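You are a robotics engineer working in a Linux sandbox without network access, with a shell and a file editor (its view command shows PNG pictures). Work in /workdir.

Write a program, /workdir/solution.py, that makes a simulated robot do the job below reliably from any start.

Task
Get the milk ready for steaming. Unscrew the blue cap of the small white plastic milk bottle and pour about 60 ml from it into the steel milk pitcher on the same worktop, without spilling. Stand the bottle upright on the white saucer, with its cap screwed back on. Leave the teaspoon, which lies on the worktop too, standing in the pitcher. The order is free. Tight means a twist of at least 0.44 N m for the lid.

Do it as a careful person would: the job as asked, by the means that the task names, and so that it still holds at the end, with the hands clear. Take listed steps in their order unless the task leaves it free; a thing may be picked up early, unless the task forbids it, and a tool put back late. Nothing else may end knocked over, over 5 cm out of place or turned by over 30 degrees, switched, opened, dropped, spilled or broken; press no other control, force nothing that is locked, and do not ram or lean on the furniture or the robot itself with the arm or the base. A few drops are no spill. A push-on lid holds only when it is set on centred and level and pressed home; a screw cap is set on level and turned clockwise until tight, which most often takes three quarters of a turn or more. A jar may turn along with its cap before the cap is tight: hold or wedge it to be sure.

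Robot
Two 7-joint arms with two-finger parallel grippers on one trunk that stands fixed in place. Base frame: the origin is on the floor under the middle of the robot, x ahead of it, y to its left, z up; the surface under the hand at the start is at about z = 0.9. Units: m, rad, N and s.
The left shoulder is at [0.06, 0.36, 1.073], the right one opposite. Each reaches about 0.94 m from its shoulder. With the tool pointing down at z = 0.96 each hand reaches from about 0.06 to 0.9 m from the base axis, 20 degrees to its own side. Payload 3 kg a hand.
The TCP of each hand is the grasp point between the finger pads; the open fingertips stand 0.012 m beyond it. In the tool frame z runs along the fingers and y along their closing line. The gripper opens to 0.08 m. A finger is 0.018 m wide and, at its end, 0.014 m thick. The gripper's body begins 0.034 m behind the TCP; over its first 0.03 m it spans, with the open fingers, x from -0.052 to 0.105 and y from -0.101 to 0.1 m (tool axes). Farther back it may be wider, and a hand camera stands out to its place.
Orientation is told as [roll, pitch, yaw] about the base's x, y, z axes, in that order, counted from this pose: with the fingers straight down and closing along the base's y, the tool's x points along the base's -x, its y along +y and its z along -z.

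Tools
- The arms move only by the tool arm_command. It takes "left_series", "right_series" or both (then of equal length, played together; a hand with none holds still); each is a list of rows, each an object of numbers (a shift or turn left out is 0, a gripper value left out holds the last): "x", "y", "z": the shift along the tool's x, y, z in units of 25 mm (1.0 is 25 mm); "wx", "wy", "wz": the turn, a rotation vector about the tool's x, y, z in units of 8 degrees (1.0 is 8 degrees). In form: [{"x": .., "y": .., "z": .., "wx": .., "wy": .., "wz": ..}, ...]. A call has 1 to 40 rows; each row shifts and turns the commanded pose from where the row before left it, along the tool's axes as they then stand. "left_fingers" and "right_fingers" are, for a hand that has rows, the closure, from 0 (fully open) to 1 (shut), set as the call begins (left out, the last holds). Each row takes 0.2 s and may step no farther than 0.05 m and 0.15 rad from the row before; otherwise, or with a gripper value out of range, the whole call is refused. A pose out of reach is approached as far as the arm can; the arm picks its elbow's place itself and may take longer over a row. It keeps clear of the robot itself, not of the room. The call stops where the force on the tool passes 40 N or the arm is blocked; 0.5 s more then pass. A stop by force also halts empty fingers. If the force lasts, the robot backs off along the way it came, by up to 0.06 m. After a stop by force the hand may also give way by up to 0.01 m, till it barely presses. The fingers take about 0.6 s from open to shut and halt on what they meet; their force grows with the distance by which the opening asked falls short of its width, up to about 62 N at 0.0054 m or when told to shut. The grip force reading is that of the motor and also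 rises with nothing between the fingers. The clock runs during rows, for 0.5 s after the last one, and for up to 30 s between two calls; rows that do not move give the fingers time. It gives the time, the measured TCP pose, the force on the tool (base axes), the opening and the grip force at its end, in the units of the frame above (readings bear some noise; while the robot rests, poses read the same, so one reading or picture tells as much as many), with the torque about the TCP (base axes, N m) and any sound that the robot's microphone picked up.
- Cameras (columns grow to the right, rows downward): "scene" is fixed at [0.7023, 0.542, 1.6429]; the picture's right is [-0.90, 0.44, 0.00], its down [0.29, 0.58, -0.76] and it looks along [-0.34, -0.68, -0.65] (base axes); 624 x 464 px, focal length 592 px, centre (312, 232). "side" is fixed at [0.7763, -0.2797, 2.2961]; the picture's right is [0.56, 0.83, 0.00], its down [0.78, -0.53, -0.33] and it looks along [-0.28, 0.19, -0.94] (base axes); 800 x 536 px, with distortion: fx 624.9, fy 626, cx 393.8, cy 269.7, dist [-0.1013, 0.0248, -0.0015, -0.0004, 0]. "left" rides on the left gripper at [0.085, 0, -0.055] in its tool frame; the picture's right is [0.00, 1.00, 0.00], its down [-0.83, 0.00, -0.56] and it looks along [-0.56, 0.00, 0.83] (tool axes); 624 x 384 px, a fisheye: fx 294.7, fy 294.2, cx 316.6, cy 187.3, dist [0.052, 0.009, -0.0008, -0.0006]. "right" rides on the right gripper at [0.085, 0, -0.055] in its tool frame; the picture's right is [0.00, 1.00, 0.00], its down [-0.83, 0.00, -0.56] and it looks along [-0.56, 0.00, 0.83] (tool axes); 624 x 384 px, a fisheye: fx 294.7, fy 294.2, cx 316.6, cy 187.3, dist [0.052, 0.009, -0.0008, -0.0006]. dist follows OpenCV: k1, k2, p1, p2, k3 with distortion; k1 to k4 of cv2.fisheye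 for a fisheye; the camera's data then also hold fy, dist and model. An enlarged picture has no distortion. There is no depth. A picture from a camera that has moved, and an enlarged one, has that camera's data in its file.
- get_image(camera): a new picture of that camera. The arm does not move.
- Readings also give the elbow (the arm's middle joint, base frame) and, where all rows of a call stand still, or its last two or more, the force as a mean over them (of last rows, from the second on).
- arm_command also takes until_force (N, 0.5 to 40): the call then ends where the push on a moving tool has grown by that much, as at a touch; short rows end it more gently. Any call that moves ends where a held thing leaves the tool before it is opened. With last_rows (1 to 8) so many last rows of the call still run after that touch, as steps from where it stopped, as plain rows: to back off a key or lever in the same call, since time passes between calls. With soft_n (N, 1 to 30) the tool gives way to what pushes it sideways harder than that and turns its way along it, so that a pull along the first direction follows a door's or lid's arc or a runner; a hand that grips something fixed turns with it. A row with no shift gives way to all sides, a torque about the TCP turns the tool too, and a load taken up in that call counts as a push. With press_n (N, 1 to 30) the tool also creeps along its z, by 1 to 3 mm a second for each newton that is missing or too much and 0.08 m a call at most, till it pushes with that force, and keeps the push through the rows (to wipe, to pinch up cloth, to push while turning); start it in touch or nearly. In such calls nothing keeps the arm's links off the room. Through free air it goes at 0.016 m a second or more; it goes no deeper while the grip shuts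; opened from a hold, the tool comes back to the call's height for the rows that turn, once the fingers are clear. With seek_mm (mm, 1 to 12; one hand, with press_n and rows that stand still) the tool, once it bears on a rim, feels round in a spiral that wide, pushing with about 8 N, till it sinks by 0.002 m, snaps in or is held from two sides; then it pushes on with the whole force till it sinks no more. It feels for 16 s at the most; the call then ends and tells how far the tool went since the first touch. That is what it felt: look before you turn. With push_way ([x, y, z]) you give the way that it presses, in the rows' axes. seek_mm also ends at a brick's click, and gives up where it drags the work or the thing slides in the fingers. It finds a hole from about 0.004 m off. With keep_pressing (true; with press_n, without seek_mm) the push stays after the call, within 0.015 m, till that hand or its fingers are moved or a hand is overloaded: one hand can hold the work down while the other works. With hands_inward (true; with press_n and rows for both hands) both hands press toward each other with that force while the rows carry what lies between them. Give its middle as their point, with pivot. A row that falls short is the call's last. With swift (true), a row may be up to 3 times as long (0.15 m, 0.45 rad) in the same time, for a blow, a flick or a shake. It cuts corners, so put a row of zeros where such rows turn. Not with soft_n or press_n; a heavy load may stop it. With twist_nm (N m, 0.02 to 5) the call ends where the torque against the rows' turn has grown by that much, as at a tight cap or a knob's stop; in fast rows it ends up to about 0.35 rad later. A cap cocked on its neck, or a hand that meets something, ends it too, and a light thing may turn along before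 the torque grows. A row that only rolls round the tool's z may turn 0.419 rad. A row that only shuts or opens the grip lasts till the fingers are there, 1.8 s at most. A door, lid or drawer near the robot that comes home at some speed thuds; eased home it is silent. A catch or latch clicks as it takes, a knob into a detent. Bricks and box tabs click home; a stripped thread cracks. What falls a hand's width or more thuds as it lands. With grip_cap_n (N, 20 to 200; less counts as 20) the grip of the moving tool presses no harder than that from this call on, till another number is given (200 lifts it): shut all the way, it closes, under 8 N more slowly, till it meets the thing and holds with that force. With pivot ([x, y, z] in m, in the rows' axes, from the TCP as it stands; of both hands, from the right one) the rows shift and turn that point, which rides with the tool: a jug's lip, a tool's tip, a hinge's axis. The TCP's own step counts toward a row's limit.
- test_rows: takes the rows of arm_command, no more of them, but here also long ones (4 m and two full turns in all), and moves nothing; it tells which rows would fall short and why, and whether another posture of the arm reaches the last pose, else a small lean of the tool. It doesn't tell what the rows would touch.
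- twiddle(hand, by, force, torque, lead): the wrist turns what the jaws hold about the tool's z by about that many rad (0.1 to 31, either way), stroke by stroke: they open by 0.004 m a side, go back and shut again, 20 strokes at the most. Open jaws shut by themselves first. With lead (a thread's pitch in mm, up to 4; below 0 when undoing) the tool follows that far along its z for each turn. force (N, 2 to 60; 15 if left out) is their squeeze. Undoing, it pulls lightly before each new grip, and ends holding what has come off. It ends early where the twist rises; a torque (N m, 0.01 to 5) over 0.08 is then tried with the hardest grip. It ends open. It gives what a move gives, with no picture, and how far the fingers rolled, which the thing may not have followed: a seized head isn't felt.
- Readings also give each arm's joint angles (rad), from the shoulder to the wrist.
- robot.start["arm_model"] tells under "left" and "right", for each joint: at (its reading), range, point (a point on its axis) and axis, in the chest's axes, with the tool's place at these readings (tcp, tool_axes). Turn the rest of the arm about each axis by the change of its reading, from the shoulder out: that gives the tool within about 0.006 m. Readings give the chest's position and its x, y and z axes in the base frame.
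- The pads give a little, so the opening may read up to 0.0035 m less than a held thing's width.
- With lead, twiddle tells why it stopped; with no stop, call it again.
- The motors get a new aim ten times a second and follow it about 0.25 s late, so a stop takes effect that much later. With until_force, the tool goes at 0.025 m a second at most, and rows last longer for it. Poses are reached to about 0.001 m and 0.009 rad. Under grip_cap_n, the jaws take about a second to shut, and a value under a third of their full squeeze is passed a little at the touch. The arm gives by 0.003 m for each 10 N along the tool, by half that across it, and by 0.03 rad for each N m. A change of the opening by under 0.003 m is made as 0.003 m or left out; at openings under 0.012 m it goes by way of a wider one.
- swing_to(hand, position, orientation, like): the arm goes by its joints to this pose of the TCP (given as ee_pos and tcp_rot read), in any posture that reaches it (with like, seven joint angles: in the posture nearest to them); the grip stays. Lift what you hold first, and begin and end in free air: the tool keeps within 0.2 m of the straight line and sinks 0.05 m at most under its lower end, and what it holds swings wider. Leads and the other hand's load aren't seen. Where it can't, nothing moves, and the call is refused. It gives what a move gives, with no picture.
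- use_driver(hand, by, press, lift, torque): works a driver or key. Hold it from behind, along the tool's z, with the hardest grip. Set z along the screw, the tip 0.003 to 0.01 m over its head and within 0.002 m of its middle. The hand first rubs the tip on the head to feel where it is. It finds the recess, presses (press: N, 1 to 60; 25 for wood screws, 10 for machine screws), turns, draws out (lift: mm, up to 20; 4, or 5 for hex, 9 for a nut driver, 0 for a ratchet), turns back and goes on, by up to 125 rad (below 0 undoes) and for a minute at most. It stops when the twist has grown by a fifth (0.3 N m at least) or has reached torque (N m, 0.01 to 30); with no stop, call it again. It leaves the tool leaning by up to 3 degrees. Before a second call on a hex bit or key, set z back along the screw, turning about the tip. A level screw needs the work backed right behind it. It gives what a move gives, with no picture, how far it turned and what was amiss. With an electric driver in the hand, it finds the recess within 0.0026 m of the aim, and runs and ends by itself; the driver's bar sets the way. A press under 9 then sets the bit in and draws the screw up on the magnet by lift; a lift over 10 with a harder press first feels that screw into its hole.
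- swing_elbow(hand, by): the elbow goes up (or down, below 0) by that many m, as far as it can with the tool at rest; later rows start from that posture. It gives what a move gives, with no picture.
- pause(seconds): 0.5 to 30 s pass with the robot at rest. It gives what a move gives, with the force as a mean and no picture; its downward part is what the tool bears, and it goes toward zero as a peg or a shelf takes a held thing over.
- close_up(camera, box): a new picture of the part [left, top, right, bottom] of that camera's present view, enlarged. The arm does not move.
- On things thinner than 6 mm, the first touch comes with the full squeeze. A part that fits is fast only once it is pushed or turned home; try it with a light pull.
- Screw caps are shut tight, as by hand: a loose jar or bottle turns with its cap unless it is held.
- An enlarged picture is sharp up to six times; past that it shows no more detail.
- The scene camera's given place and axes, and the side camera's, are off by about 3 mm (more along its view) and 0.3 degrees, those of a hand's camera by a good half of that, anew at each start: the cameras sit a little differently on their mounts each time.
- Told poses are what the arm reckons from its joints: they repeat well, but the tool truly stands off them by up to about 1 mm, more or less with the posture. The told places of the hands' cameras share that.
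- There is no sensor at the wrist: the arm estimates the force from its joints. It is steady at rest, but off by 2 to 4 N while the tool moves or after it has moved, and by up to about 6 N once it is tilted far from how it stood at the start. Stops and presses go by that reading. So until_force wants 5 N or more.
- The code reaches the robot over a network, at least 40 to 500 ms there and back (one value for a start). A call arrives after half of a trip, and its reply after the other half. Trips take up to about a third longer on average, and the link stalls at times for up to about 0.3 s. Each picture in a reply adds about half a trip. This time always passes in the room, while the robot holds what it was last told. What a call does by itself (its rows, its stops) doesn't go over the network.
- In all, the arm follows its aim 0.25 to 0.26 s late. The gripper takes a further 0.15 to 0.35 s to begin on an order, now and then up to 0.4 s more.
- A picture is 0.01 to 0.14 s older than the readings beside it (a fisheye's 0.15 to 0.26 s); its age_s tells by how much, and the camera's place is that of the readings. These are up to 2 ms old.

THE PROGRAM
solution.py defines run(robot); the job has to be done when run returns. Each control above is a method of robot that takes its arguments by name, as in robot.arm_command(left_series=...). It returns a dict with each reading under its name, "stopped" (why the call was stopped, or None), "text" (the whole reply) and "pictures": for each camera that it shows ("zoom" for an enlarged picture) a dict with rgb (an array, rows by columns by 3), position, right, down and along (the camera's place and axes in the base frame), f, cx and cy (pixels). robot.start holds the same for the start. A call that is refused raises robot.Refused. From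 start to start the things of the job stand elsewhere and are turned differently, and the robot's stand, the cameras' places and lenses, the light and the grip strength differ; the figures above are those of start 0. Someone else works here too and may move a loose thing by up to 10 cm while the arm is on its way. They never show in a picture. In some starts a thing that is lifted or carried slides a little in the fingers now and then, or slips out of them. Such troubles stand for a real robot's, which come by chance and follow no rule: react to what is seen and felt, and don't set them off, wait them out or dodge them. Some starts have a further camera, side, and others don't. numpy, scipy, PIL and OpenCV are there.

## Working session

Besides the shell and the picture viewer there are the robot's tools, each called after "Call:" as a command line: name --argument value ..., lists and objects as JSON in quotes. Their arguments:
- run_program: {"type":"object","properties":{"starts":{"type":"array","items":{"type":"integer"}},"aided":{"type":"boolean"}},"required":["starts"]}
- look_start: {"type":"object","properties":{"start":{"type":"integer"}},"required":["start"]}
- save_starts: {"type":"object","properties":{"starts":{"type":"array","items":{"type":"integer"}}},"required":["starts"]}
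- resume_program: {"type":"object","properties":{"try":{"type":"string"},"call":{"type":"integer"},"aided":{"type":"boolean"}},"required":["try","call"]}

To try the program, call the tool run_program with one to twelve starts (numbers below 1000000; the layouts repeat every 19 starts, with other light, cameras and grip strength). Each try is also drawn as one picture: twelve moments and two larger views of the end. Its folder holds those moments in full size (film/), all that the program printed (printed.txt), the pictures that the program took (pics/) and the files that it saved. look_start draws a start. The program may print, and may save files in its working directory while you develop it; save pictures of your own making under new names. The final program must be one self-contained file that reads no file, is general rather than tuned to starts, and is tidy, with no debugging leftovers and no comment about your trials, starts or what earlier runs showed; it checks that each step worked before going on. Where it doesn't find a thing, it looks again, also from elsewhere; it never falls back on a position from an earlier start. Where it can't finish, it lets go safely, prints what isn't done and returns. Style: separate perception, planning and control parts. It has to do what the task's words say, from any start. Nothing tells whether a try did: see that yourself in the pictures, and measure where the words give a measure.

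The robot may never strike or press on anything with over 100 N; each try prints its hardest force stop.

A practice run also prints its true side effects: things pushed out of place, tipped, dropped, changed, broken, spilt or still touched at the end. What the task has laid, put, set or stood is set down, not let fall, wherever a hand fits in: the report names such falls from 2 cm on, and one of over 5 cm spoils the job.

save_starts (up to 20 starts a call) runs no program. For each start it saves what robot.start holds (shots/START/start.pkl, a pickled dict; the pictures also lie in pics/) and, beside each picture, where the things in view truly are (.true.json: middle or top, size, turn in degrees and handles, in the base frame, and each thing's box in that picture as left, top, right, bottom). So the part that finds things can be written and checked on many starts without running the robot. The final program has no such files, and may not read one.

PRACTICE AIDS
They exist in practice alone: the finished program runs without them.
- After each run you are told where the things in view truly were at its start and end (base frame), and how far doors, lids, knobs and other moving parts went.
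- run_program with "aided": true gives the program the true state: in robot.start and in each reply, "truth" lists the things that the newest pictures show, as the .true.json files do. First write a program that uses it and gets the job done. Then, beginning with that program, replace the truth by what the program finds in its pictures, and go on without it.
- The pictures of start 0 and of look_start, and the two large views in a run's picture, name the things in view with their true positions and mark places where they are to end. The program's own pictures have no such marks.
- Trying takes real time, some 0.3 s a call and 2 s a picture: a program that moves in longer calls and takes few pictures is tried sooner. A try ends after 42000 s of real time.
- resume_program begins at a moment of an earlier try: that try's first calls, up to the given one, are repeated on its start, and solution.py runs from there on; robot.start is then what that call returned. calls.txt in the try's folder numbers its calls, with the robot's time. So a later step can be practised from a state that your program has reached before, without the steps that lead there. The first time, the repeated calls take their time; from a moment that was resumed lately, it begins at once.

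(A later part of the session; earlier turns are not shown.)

```bash
cd /workdir/dev; cat s_e.py; sed -n 1,300p s_f.py
```

```text
# ======================================================================================== control

class Trouble(Exception):
    """A step didn't work."""


class Body:
    """Moves the robot's arms, fingers and cameras, and keeps its latest readings."""

    def __init__(self, robot):
        self.robot, self.readings = robot, robot.start
        self.heading = dict.fromkeys(HANDS, 0.0)
        self.trim = dict.fromkeys(HANDS, np.zeros(6))
        self.hold = dict.fromkeys(HANDS)

    def call(self, control, **arguments):
        try:
            reply = getattr(self.robot, control)(**arguments)
        except self.robot.Refused as refusal:
            raise Trouble(f'the robot refused a call ({refusal})') from refusal
        if 'left_ee_pos' in reply:
            self.readings = reply
        return reply

    def pose(self, hand):
        axes = Rotation.from_euler('xyz', self.readings[hand + '_tcp_rot']).as_matrix() @ DOWN
        return pose_of(self.readings[hand + '_ee_pos'], axes, self.heading[hand])

    def joints(self, hand):
        return np.array(self.readings[hand + '_joint angles'])

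    def state(self):
        return {hand: (self.pose(hand), self.joints(hand)) for hand in HANDS}

    def gap(self, hand):
        return self.readings[hand + '_finger_gap']

    def holds(self, hand):
        return self.hold[hand] and self.hold[hand].name

    def holder(self, name):
        return next((hand for hand in HANDS if self.holds(hand) == name), None)

    def load(self, hand):
        return self.hold[hand].balls if self.hold[hand] else NO_LOAD

    def balls(self, hand):
        return balls_at(self.pose(hand), np.vstack([HAND_BALLS, finger_balls(self.gap(hand)), self.load(hand)]))

    def rows(self, hand, poses):
        rows = []
        for first, second in zip([self.pose(hand)] + poses, poses):
            axes = axes_of(first)
            shift = (second - first)[:3] @ axes / 0.025
            swing = Rotation.from_matrix(axes.T @ axes_of(second)).as_rotvec() / np.radians(8)
            rows.append(dict(zip(('x', 'y', 'z', 'wx', 'wy', 'wz'), map(float, [*shift, *swing]))))
        return rows

    def can_follow(self, hand, poses):
        """Whether the robot itself finds that the hand can go through these poses."""
        path = densely([self.pose(hand)] + poses, 0.3, 0.7)[1:]
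        try:
            reply = self.call('test_rows', **{hand + '_series': self.rows(hand, path)})
        except Trouble:
            return False
        return 'would fall short' not in reply['text']

    def play(self, paths, **options):
        """Takes the hands through equally long lists of poses, a row each; tells why they stopped."""
        count = len(next(iter(paths.values())))
        for first in range(0, count, 40):
            parts = {hand: path[first:first + 40] for hand, path in paths.items()}
            reply = self.call('arm_command', **options,
                              **{hand + '_series': self.rows(hand, part) for hand, part in parts.items()})
            self.heading.update({hand: part[-1][3] for hand, part in parts.items()})
            if reply['stopped']:
                return reply['stopped']
        return None

    def eased(self, hand, poses, pace, count=None):
        """Poses for the rows that lead through these, gently starting and stopping at each."""
        path = []
        for first, second in zip([self.pose(hand)] + poses, poses):
            rows = count or steps_between(first, second, 0.031 * pace, 0.093 * pace) + 1
            path += [first + (second - first) * (1 - np.cos(np.pi * k / rows)) / 2 for k in range(1, rows + 1)]
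        return path

    def move(self, hand, *poses, pace=1.0):
        pace *= {'body': 0.55, 'bottle': 0.7, 'spoon': 0.8}.get(self.holds(hand), 1)
        stopped = self.play({hand: self.eased(hand, list(poses), pace) + [poses[-1]]})
        miss = self.pose(hand) - poses[-1]
        if stopped or np.linalg.norm(miss[:3]) > 0.006 or np.linalg.norm(miss[3:]) > 0.06:
            raise Trouble(f'the {hand} hand did not get where it was sent ({stopped or "it fell short"})')

    def move_both(self, goals):
        count = max(len(self.eased(hand, [goal], 1.0)) for hand, goal in goals.items())
        stopped = self.play({hand: self.eased(hand, [goal], 1.0, count) + [goal] for hand, goal in goals.items()})
        if stopped:
            raise Trouble(f'the hands were stopped ({stopped})')

    def touch(self, hand, goal, force, stride=0.002):
        """Moves slowly toward a pose until the hand meets something; tells whether it did."""
        start = self.pose(hand)
        path = list(np.linspace(start, goal, steps_between(start, goal, stride, 0.05) + 1)[1:])
        return bool(self.play({hand: path}, until_force=force))

    def fingers(self, hand, gap, force=200, rows=5):
        self.call('arm_command', **{hand + '_series': [{'x': 0}] * rows, hand + '_fingers': 1 - gap / 0.08},
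                  grip_cap_n=force)
        return self.gap(hand)

    def grip(self, hand, force):
        return self.fingers(hand, 0, force, 9)

    def twiddle(self, hand, **arguments):
        before = self.joints(hand)[6]
        reply = self.call('twiddle', hand=hand, **arguments)
        self.heading[hand] += (self.joints(hand)[6] - before) * (1 if hand == 'left' else -1)
        return reply

    def seen(self, picture, hand):
        own = np.vstack([HAND_BALLS[:7], finger_balls(self.gap(hand)), self.load(hand)])
        hidden = np.vstack([balls_at(self.pose(hand), own), self.balls(other(hand))])
        return View(picture, hand, self.trim[hand]).hide(hidden)

    def look(self, hand):
        return self.seen(self.call('get_image', camera=hand)['pictures'][hand], hand)

    def zoom(self, wide, point, radius):
        """An enlarged picture of what lies around a point in a hand's wide view; None if out of sight."""
        middle, half = wide.project(point), radius / wide.pixel_size(point)
        size = np.array(wide.grey.shape[::-1])
        if ((middle < 0.3 * half) | (middle > size - 0.3 * half)).any():
            return None
        return self.zoom_box(wide.camera, np.r_[np.maximum(middle - half, 0), np.minimum(middle + half, size)])

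    def zoom_box(self, hand, box):
        return self.seen(self.call('close_up', camera=hand, box=[int(edge) for edge in box])['pictures']['zoom'], hand)


# ============================================================================================ job

LOOK_RADIUS = {'bottle': 0.05, 'lying bottle': 0.11, 'pitcher': 0.07, 'saucer': 0.085, 'spoon': 0.095, 'cap': 0.05}
GOOD_FIT = {'bottle': 0.45, 'lying bottle': 0.34, 'pitcher': 0.42, 'saucer': 0.4, 'spoon': 0.38, 'cap': 0.4}
HELD_FIT, LEVEL_FIT, HANDLE_CONTRAST = 0.4, 0.22, 0.25
# For each hold: the openings of the fingers between which it is sound, and the force of the grip.
GRIPS = {'bottle': (0.03, 0.046, 45), 'cap': (0.036, 0.046, 45), 'body': (0.058, 0.074, 50),
         'spoon': (0.0008, 0.012, 60)}
MAY_SHARE_A_PLACE = {'bottle': ['saucer', 'lying bottle'], 'lying bottle': ['saucer', 'bottle', 'spoon'],
                     'saucer': ['bottle'], 'cap': ['saucer'], 'pitcher': ['spoon'], 'spoon': []}
OTHER_POSTURE = {'bottle': 'lying bottle', 'lying bottle': 'bottle'}
ATTEMPTS = 7


class Job:
    """The steps of the job. Each takes up the work from wherever a trouble has left it."""

    def __init__(self, robot):
        self.body, self.planner = Body(robot), Planner(robot.start)
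        self.places, self.in_doubt = {}, set()
        self.cap_is_tight = True
        self.spoon_grip = None
        self.levels = []

    # ---- looking

    def survey(self):
        """Looks over the whole worktop with both hands."""
        body, wides, zooms = self.body, [], []
        body.move_both({hand: pose_at([body.pose(hand)[0], SURVEY[0][hand][1], 1.31]) for hand in HANDS})
        for stop in SURVEY:
            body.move_both(stop)
            for hand in HANDS:
                wides.append(body.look(hand))
                if not stop[hand][3]:
                    zooms.append(body.zoom_box(hand, (160, 0, 472, 300)))
        views, body.trim = wides + zooms, calibrate(wides)
        for view in views:
            view.mount(body.trim[view.camera])
        bare = bare_worktop(wides)
        front, back = worktop_span(bare)
        for name in 'bottle', 'saucer', 'pitcher', 'spoon':
            guesses = self.plausible(name, search(name, views, (front, -0.45), (back - 0.05, 0.36)))
            fits = [max((refine(name, view, guess) for view in views), key=lambda found: found[1])
                    for guess in guesses]
            if not fits:
                raise Trouble(f'the {name} is not to be seen')
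            self.places[name] = max(fits, key=lambda found: min(found[1], GOOD_FIT[name]))[0]
        self.planner.room = Room(self.places, *map_worktop(bare, self.places.values()))

    def plausible(self, name, guesses):
        """The guesses at a thing's place at which no other thing is, each on what would bear it there."""
        taken = [place for each, place in self.places.items() if each not in [name, *MAY_SHARE_A_PLACE[name]]]
        return [self.resting(name, guess) for guess in guesses if all(apart(guess, place) > 0.035 for place in taken)]

    def resting(self, name, place):
        on_saucer = name != 'saucer' and 'saucer' in self.places and apart(place, self.places['saucer']) < 0.04
        return np.r_[at_height(place, TABLE + SAUCER_FLOOR * on_saucer), place[3]]

    def spot(self, name, hand, near):
        """Finds a thing near a place in a hand's present view; tells whether it did."""
        wide = self.body.look(hand)
        for guesses in lambda: [near], lambda: self.plausible(name, search(name, [wide], near - 0.14, near + 0.14, 3)):
            for guess in guesses():
                close = self.body.zoom(wide, guess[:3] + OUTLINES[name][0][0][0, 2] * Z, LOOK_RADIUS[name])
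                place, fit = refine(name, close, guess) if close else (None, 0)
                if fit > GOOD_FIT[name]:
                    self.places[name] = place
                    self.in_doubt.discard(name)
                    return True
        return False

    def find(self, name, hand):
        """Looks for a thing from one side after another, and then all over the worktop."""
        last = self.places[name]
        sweep = [(place, 0) for place in sorted(SWEEP, key=lambda place: apart(place, last))]
        self.in_doubt.add(name)
        for place, attempt in [(last, 0), (last, 1), (last, 2), *sweep, (last, 3), (last, 4), (last, 5)]:
            option = self.choose(self.planner.viewpoints(hand, place, self.body.load(hand), attempt), needed=False)
            if not option:
                continue
            self.go(option)
            if self.spot(name, hand, place):
                return
            if name in OTHER_POSTURE and self.spot(OTHER_POSTURE[name], hand, place):
                del self.places[name]
                raise Trouble(f'the {name} has turned out to be the {OTHER_POSTURE[name]}')
        raise Trouble(f'the {name} is not to be seen')

    def measure(self, hand, eye):
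        """Sees with a hand's camera how the bottle or the cap lies in the fingers; tells whether it could."""
        body = self.body
        hold, pose = body.hold[hand], body.pose(hand)
        axes, origin = hold.place(pose)
        view = body.zoom(body.look(eye), origin - 0.008 * Z, 0.04)
        axes, origin, fit = locate_held(hold.name, view, axes, origin, axes_of(pose)[:, 1]) if view else (0, 0, 0)
        if fit > HELD_FIT:
            body.hold[hand] = Hold(hold.name, pose, axes, origin)
        return fit > HELD_FIT

    def mind_load(self, option):
        """Trims an option to how the bottle or the cap now lies in the fingers."""
        before = self.body.hold[option.hand]
        if before and before.name != 'spoon' and self.measure(option.hand, option.hand):
            option.adapt(before, self.body.hold[option.hand])

    def still_there(self, name, option, eye):
        """Whether the thing that an option aims at is seen in its place. Trims the option to it."""
        before = self.places[name]
        if not self.spot(name, eye, before):
            self.in_doubt.add(name)
            return False
        after = self.places[name]
        if apart(before, after) + (0.02 if name == 'pitcher' else 0.06) * abs(wrap(after[3] - before[3])) > 0.012:
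            return False
        option.follow(before, np.r_[after[:3], before[3]] if name in ROUND_TOPS else after)
        return True

    def watch_pitcher(self, option, sides, reaches, needed):
        """Posts the other hand where it sees into the pitcher while an option is carried out."""
        eye = other(option.hand)
        blockers = np.vstack([balls_at(pose, HAND_BALLS) for pose in option.poses[:2]])
        lookout = self.choose(self.planner.lookouts(eye, option.heading, sides, reaches, blockers),
                              self.planner.swept(option, self.body.joints(option.hand)), needed)
        if needed or lookout and lookout.cost < 10:
            self.go(lookout)
            if not self.still_there('pitcher', option, eye):
                raise Trouble('the pitcher is not where it was')

    # ---- getting about

    def choose(self, options, avoid=NO_LOAD, needed=True):
        """The best option that the robot can carry out."""
        body, arms = self.body, self.planner.arms
        avoid = {other(hand): np.vstack([avoid, body.balls(hand), arms[hand].forearm(body.joints(hand))])
                 for hand in HANDS}
        for option in self.planner.rank(options, body.state(), avoid)[:12]:
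            if body.can_follow(option.hand, option.route + option.poses[1:]):
                return option
        if needed:
            raise Trouble('no clear way was found')
        return None

    def raise_elbow(self, hand):
        """Brings up an elbow that has sunk, so that the forearm stays over the clutter."""
        sag = self.planner.arms[hand].elbow_sag(self.body.joints(hand))
        if sag > 0.015:
            self.body.call('swing_elbow', hand=hand, by=float(sag))

    def go(self, option):
        """Takes a hand to an option's first pose; what it has lifted off the worktop is carried low."""
        body, hand, low = self.body, option.hand, None
        self.raise_elbow(hand)
        if body.holds(hand) in RESTING:
            low = self.choose(self.planner.carries(option, body.pose(hand), body.hold[hand]), needed=False)
        body.move(hand, *(low.route + low.poses[1:] if low else option.route))

    def travel(self, hand, goal, height):
        start = self.body.pose(hand)
        if np.abs(start - goal).max() > 0.01:
            self.raise_elbow(hand)
            self.body.move(hand, *self.planner.arms[hand].route(start, goal, height))

    def park(self, *hands):
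        for hand in hands:
            self.travel(hand, PARK[hand], 1.3)

    def approach(self, name, options, hand):
        """Takes a hand along the best option to its last pose but one, with an eye on the thing."""
        hidden_before = False
        for _ in range(6):
            if name in self.in_doubt:
                self.find(name, hand)
            option = self.choose(options())
            if option.hand != hand:
                self.park(hand)
            hand = option.hand
            self.go(option)
            self.mind_load(option)
            if self.still_there(name, option, hand):
                if not self.body.hold[hand]:
                    self.body.fingers(hand, option.gap)
                self.body.move(hand, option.poses[1], pace=0.7)
                if self.still_there(name, option, hand) or hidden_before and name in self.in_doubt:
                    self.in_doubt.discard(name)
                    return option
                hidden_before = name in self.in_doubt
                self.body.move(hand, option.poses[0], pace=0.7)
        raise Trouble(f'the {name} does not stay in place')

    def take(self, hand, hold):
        """Shuts a hand, and makes sure that it has the thing."""
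        least, most, force = GRIPS[hold.name]
        if not least < self.body.grip(hand, force) < most:
            self.body.fingers(hand, min(most + 0.02, 0.08))
            raise Trouble(f'the {hand} hand did not get hold of the {hold.name}')
        self.body.hold[hand] = hold

    def put_down(self, option):
        """Ends a setting: lowers the held thing till it stands, lets go and draws the hand away."""
        body, hand, name = self.body, option.hand, self.body.holds(option.hand)
        body.move(hand, shifted(option.poses[2], 0.008 * Z), pace=0.6)
        if not body.touch(hand, shifted(option.poses[2], -0.012 * Z), 7.0):
            raise Trouble(f'the {name} met nothing to stand on')
        body.hold[hand] = None
        self.places[name] = option.place * [1, 1, 1, name == 'spoon']
        body.fingers(hand, 0.022 if name == 'spoon' else 0.07)
        body.move(hand, shifted(body.pose(hand), 0.035 * Z), pace=0.7)

    def put_aside(self, hand, goal):
        """Puts what a hand holds down where either hand can take it to the goal."""
        hold = self.body.hold[hand]
        spots = self.planner.relay_spots(0.1 if hold.name == 'spoon' else 0.07, goal)
        option = self.choose(self.planner.settings(hand, hold, spots))
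        self.go(option)
        self.mind_load(option)
        self.put_down(option)

    # ---- the bottle

    def lift(self, name, hand, *onward):
        """Takes the loose cap, or the bottle by its cap, such that the hand also reaches the places that follow."""
        body = self.body
        option = self.approach(name, lambda: self.planner.cap_grasps(hand, name, onward), hand)
        if body.touch(hand, option.poses[2], 8.0) and body.pose(hand)[2] > option.poses[2][2] + 0.003:
            raise Trouble(f'the {hand} hand met something on its way down to the cap')
        pose = body.pose(hand)
        self.take(hand, Hold(name, pose, turn(Z, pose[3]), self.places[name][:3] + ROUND_TOPS[name][1] * Z))
        del self.places[name]
        body.move(hand, shifted(pose, 0.028 * Z), pace=0.5)
        self.measure(hand, hand)

    def raise_fallen_bottle(self):
        """If the bottle lies on its side, takes it with the right hand and brings it upright to the meeting place."""
        body = self.body
        if 'lying bottle' in self.places:
            self.park('left')
            option = self.approach('lying bottle', self.planner.body_grasps, 'right')
            if body.touch('right', option.poses[2], 8.0, 0.003) and body.pose('right')[2] > option.poses[2][2] + 0.006:
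                raise Trouble('the right hand met something on its way down to the bottle')
            self.take('right', BODY_HOLD)
            del self.places['lying bottle']
            body.move('right', option.poses[1], pace=0.7)
            self.travel('right', WAY_IN[0], WAY_IN[0][2])
            body.move('right', WAY_IN[1], STATION)

    def bring_bottle(self, hand, *onward):
        """Gets the closed bottle to hang from this hand, from the other one or from the worktop."""
        body = self.body
        if not self.cap_is_tight:
            raise Trouble('the open bottle has been dropped')
        if not body.holder('bottle') and self.planner.cap_pitch(hand, self.places['bottle']) is None:
            self.park(hand)
            self.lift('bottle', other(hand))
        if body.holds(other(hand)) == 'bottle':
            self.put_aside(other(hand), onward[0])
        if body.holds(hand) != 'bottle':
            self.park(other(hand))
            self.lift('bottle', hand, *onward)

    def hand_over(self):
        """Gives the bottle that hangs from the left hand to the right one, which takes it by its body."""
        body = self.body
        self.park('right')
        option = self.choose([self.planner.offering(body.hold['left'])])
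        self.go(option)
        self.mind_load(option)
        body.move('left', option.poses[0])
        body.fingers('right', 0.08, rows=1)
        body.move('right', *WAY_IN)
        body.move('right', STATION, pace=0.5)
        self.take('right', Hold('body', body.pose('right'), turn(Z, np.pi / 2), MEETING))
        if np.linalg.norm(body.pose('left')[4:]) > 0.05:
            self.grip_top()

    def hand_back(self):
        """If the right hand has the bottle's body, leaves the bottle to hang from the left hand."""
        body = self.body
        if body.holds('right') == 'body':
            if not body.hold['left']:
                self.grip_top()
            body.hold['right'] = None
            body.fingers('right', 0.08)
            body.move('right', shifted(body.pose('right'), -0.09 * Y), pace=0.6)
            body.move('right', WAY_IN[0], PARK['right'])

    def lip(self):
        return self.body.hold['right'].place(self.body.pose('right'))[1]

    def present_bottle(self, aside=(0.02, 0)):
        """Holds the bottle upright at the meeting place, with the left hand over it."""
        now, upright = self.body.pose('right'), self.body.hold['right'].pose_for(MEETING, np.pi / 2)
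        if apart(now, upright) > 0.03:
            self.travel('left', PARK['left'] if now[2] > MEETING[2] else STAND_BY, STAND_BY[2])
        self.travel('right', upright, max(now[2], upright[2]))
        self.travel('left', pose_at(MEETING + [*aside, 0.09]), MEETING[2] + 0.08)

    def hold_bottle_aside(self):
        self.park('left')
        self.travel('right', ASIDE, ASIDE[2])
```

```bash
cd /workdir/dev; sed -n 300,600p s_f.py
```

```text
        self.travel('right', ASIDE, ASIDE[2])

    def view_bottle(self):
        """Sees how the bottle lies in the right hand, and how the cap lies in the left one if it is there."""
        for aside in (0.02, 0), (0.02, 0.015), (0.01, -0.015):
            self.present_bottle(aside)
            if self.measure('right', 'left') and (not self.body.hold['left'] or self.measure('left', 'left')):
                return
        raise Trouble('the top of the bottle or the cap is not to be seen')

    def grip_top(self):
        """Centres the open left hand on the top of the bottle that the right hand holds, and shuts it."""
        body = self.body
        body.hold['left'] = None
        body.fingers('left', 0.07)
        self.view_bottle()
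        self.present_bottle()
        grasp = pose_at(self.lip() + (CAP_GRASP - BOTTLE_HEIGHT) * Z, -np.pi / 2)
        body.move('left', shifted(grasp, 0.04 * Z), grasp, pace=0.8)
        self.shut_on_top()

    def shut_on_top(self):
        pose = self.body.pose('left')
        self.take('left', Hold('bottle', pose, turn(Z, pose[3]), pose[:3] + (CAP_TOP - CAP_GRASP) * Z))
        self.measure('left', 'left')

    def unscrew(self):
        body = self.body
        body.hold['left'], self.cap_is_tight = None, False
        for _ in range(2):
            if 'come off' in body.twiddle('left', by=-12.0, force=45, torque=2.0, lead=-3)['text']:
                pose = body.pose('left')
                body.hold['left'] = Hold('cap', pose, turn(Z, pose[3]), pose[:3] + (CAP_TOP - CAP_GRASP) * Z)
                body.move('left', shifted(pose, 0.03 * Z), pace=0.4)
                return
        raise Trouble('the cap did not come off')

    def take_cap(self):
        """Gets the cap into the left hand: off the bottle, or from wherever it fell."""
        body = self.body
        if not body.hold['left']:
            self.present_bottle()
            if cap_shows(body.look('left'), self.lip()):
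                self.places.pop('cap', None)
                self.grip_top()
            else:
                self.places.setdefault('cap', np.r_[at_height(MEETING, TABLE), 0])
                self.in_doubt.add('cap')
                self.hold_bottle_aside()
                self.lift('cap', 'left')
        if body.holds('left') == 'bottle':
            self.unscrew()

    def open_bottle(self):
        self.raise_fallen_bottle()
        if self.body.holds('right') != 'body':
            self.bring_bottle('left', at_height(MEETING, TABLE))
            self.hand_over()
        self.take_cap()
        self.view_bottle()

    def screw_cap_on(self):
        body = self.body
        self.open_bottle()
        self.view_bottle()
        seat = body.hold['left'].pose_for(self.lip() + 0.006 * Z, 0)
        body.move('left', shifted(seat, 0.04 * Z), shifted(seat, 0.016 * Z), pace=0.6)
        body.touch('left', shifted(seat, -0.008 * Z), 6.0)
        if body.pose('left')[2] > seat[2] + 0.004:
            body.play({'left': [body.pose('left')] * 5}, press_n=8, seek_mm=4)
        body.hold['left'] = None
        reply = body.twiddle('left', by=14.0, force=30, torque=0.65, lead=3)
        if 'rose to the torque' not in reply['text'] or reply['fingers rolled'] < 2.5:
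            raise Trouble('the cap did not run down its thread')
        self.shut_on_top()
        pose = body.pose('left')
        if not body.touch('left', shifted(pose, 0.015 * Z), 8.0):
            body.hold['left'] = Hold('cap', pose, *body.hold['left'].place(pose))
            body.move('left', shifted(pose, 0.04 * Z), pace=0.4)
            raise Trouble('the cap did not stand a light pull')
        self.cap_is_tight = True
        body.move('left', pose)

    def close_bottle(self):
        if not self.cap_is_tight:
            self.screw_cap_on()

    def stand_bottle(self):
        body, saucer = self.body, self.places['saucer']
        hand = 'left' if self.planner.cap_pitch('left', saucer) == 0 else 'right'
        self.raise_fallen_bottle()
        self.hand_back()
        self.bring_bottle(hand, saucer)
        self.put_down(self.approach('saucer', lambda: self.planner.settings(
            hand, body.hold[hand], [(self.places['saucer'][:3] + SAUCER_FLOOR * Z, 0)]), hand))
        self.find('bottle', hand)
        if apart(self.places['bottle'], self.places['saucer']) > 0.015:
            raise Trouble('the bottle does not stand in the middle of the saucer')

    # ---- pouring

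    def pour(self):
        body = self.body
        self.open_bottle()
        if 'pitcher' in self.in_doubt:
            self.hold_bottle_aside()
            self.find('pitcher', 'left')
            self.view_bottle()
        self.travel('left', STAND_BY, STAND_BY[2])
        option = self.choose(self.planner.pours(body.hold['right']))
        self.go(option)
        option.load = body.load('right')
        self.watch_pitcher(option, 105, (0.27, 0.32), needed=True)
        try:
            body.move('right', option.poses[1], pace=0.5)
            if not self.still_there('pitcher', option, 'left') and 'pitcher' not in self.in_doubt:
                raise Trouble('the pitcher is not where it was')
            self.fill(option.heading)
        finally:
            self.raise_elbow('right')
            body.move('right', option.poses[0], pace=0.5)

    def gauge(self, wide):
        """Reads the level in the pitcher; tells how much has been poured in all."""
        pitcher = self.places['pitcher']
        bounds = self.levels[-1] + np.array([-0.002, 0.008]) if self.levels else (0.025, 0.072)
        for _ in range(2):
            view = self.body.zoom(wide, pitcher[:3] + 0.07 * Z, 0.05)
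            height, fit = milk_level(view, pitcher, *bounds) if view else (0, 0)
            if fit > LEVEL_FIT:
                self.levels.append(height)
                self.in_doubt.discard('pitcher')
                return milk_below(height) - milk_below(self.levels[0])
        self.in_doubt.add('pitcher')
        raise Trouble('the level of the milk is not to be seen')

    def fill(self, heading):
        """Tilts the bottle bit by bit, while the left hand's camera follows the level in the pitcher."""
        body, wide, tilts = self.body, self.body.look('left'), [TILTS[0]]
        poses = np.array([self.planner.pour_pose(body.hold['right'], heading, tilt)[0] for tilt in TILTS])

        def tip(onward):
            tilts.extend(onward)
            if body.play({'right': [np.array([np.interp(tilt, TILTS, each) for each in poses.T]) for tilt in onward]}):
                raise Trouble('the pouring hand was stopped')

        poured, tilt = self.gauge(wide), np.radians(38)
        try:
            for _ in range(3):
                if poured > TARGET_ML - 5:
                    return
                self.raise_elbow('right')
                tip(np.linspace(tilts[-1], tilt, 7)[1:])
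                dosing, wait = Dosing(tilt, body.readings['clock'] - 1.5, poured), None
                for _ in range(40):
                    poured = self.gauge(wide)
                    wait = dosing.update(body.readings['clock'], poured)
                    if wait is not None:
                        break
                    tip(np.linspace(tilts[-1], dosing.tilt, 3)[1:])
                tilt = tilts[-1]
                tip([tilt] * int(round((wait or 0) / 0.2)) + list(tilt - np.radians([7, 13, 16, 16, 16, 16, 16])))
                poured = self.gauge(wide)
            if poured < TARGET_ML - 10:
                raise Trouble('too little milk has come out')
        finally:
            tip(np.linspace(tilts[-1], TILTS[0], 2 + int((tilts[-1] - TILTS[0]) / 0.07))[1:])

    # ---- the spoon

    def nearer_hand(self, name):
        return 'left' if self.places[name][1] > 0 else 'right'

    def lift_spoon(self, kind):
        body = self.body
        option = self.approach('spoon', lambda: self.planner.spoon_grasps(self.places['spoon'], kind),
                               self.nearer_hand('spoon'))
        hand = option.hand
        if body.touch(hand, shifted(option.poses[2], -0.005 * Z), 5.0):
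            body.move(hand, shifted(body.pose(hand), 0.0007 * Z))
        self.take(hand, option.hold)
        del self.places['spoon']
        self.spoon_grip = kind
        body.move(hand, shifted(body.pose(hand), 0.028 * Z), pace=0.5)

    def fetch_spoon(self):
        """Gets the spoon into a hand that can stand it, laying it down in a better place first if need be."""
        for _ in range(8):
            hand = self.body.holder('spoon')
            if hand and self.spoon_grip == 'stand':
                return hand
            if hand:
                self.put_aside(hand, [0.55, 0])
                continue
            self.park(*HANDS)
            if 'spoon' in self.in_doubt:
                self.find('spoon', self.nearer_hand('spoon'))
            else:
                direct = self.choose(self.planner.spoon_grasps(self.places['spoon'], 'stand'), needed=False)
                self.lift_spoon('stand' if direct and direct.cost < 12 else 'carry')
        raise Trouble('the spoon cannot be taken so as to stand it')

    def spoon_stands(self, hand):
        self.park(other(hand))
        self.body.fingers(hand, 0.08, rows=1)
        self.find('pitcher', hand)
        pitcher = self.places['pitcher']
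        view = self.body.zoom(self.body.look(hand), pitcher[:3] + RIM_HEIGHT * Z, 0.05)
        return view is not None and handle_contrast(view, pitcher) > HANDLE_CONTRAST

    def stand_spoon(self):
        body = self.body
        maybe_in = 'spoon' in self.in_doubt and apart(self.places['spoon'], self.places['pitcher']) < 0.08
        if maybe_in and self.spoon_stands(self.nearer_hand('pitcher')):
            return
        hand = self.fetch_spoon()
        self.park(other(hand))
        if 'pitcher' in self.in_doubt:
            self.find('pitcher', hand)
        option = self.choose(self.planner.spoon_standings(hand, body.hold[hand]))
        self.go(option)
        self.watch_pitcher(option, 180, (0.3, 0.4, 0.5), needed=False)
        if body.touch(hand, option.poses[1], 7.0, 0.004):
            body.move(hand, option.poses[0], pace=0.6)
            self.spoon_grip = 'carry'
            raise Trouble('the spoon met something on its way into the pitcher')
        body.touch(hand, 1.8 * option.poses[2] - 0.8 * option.poses[1], 5.0)
        body.hold[hand], self.places['spoon'] = None, self.places['pitcher']
        self.in_doubt.add('spoon')
        body.fingers(hand, 0.014)
        back = shifted(body.pose(hand), -0.04 * axes_of(body.pose(hand))[:, 2])
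        body.move(hand, back, self.planner.arms[hand].drawn_in(shifted(back, 0.12 * Z)), pace=0.6)
        if not self.spoon_stands(hand):
            raise Trouble('the spoon does not show in the pitcher')

    # ---- troubles

    def recover(self):
        """Finds out what the hands still hold, and draws empty hands back from what they were at."""
        body = self.body
        body.call('pause', seconds=1.5)
        for hand in HANDS:
            hold, pose = body.hold[hand], body.pose(hand)
            if hold and not GRIPS[hold.name][0] < body.gap(hand) < GRIPS[hold.name][1]:
                body.hold[hand], name = None, 'bottle' if hold.name == 'body' else hold.name
                if name != 'bottle' or body.holds(other(hand)) not in ('bottle', 'body'):
                    self.places[name] = self.resting(name, np.r_[hold.place(pose)[1], 0])
                    self.in_doubt.add(name)
            self.raise_elbow(hand)
            if not body.hold[hand] and pose[2] < 1.28:
                back = self.planner.arms[hand].drawn_in(shifted(pose, -0.09 * axes_of(pose)[:, 2]))
                body.play({hand: body.eased(hand, [back], 0.6)})

    def attempt(self, step):
        """Tries a step until it works; tells whether it did."""
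        for number in range(ATTEMPTS):
            try:
                if number:
                    self.recover()
                step()
                return True
            except Trouble as trouble:
                print('Trouble:', trouble)
        return False

    def let_go(self):
        """Puts down whatever the hands hold, and takes them out of the way."""
        body = self.body
        self.recover()
        for hand in HANDS:
            if body.holds(hand) in ('cap', 'spoon'):
                if body.holds('right') == 'body':
                    self.hold_bottle_aside()
                self.put_aside(hand, MEETING)
        self.hand_back()
        if body.holder('bottle'):
            self.put_aside(body.holder('bottle'), MEETING)
        self.park(*HANDS)


def run(robot):
    job = Job(robot)
    steps = [(job.survey, 'finding the things'), (job.pour, 'pouring the milk'),
             (job.close_bottle, 'screwing the cap back on'), (job.stand_bottle, 'standing the bottle on the saucer'),
             (job.stand_spoon, 'standing the spoon in the pitcher')]
    while steps and job.attempt(steps[0][0]):
        del steps[0]
    if not job.attempt(job.let_go):
        steps.append((job.let_go, 'getting the hands clear'))
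    if steps:
        print('Not done:', ', '.join(words for _, words in steps))
```

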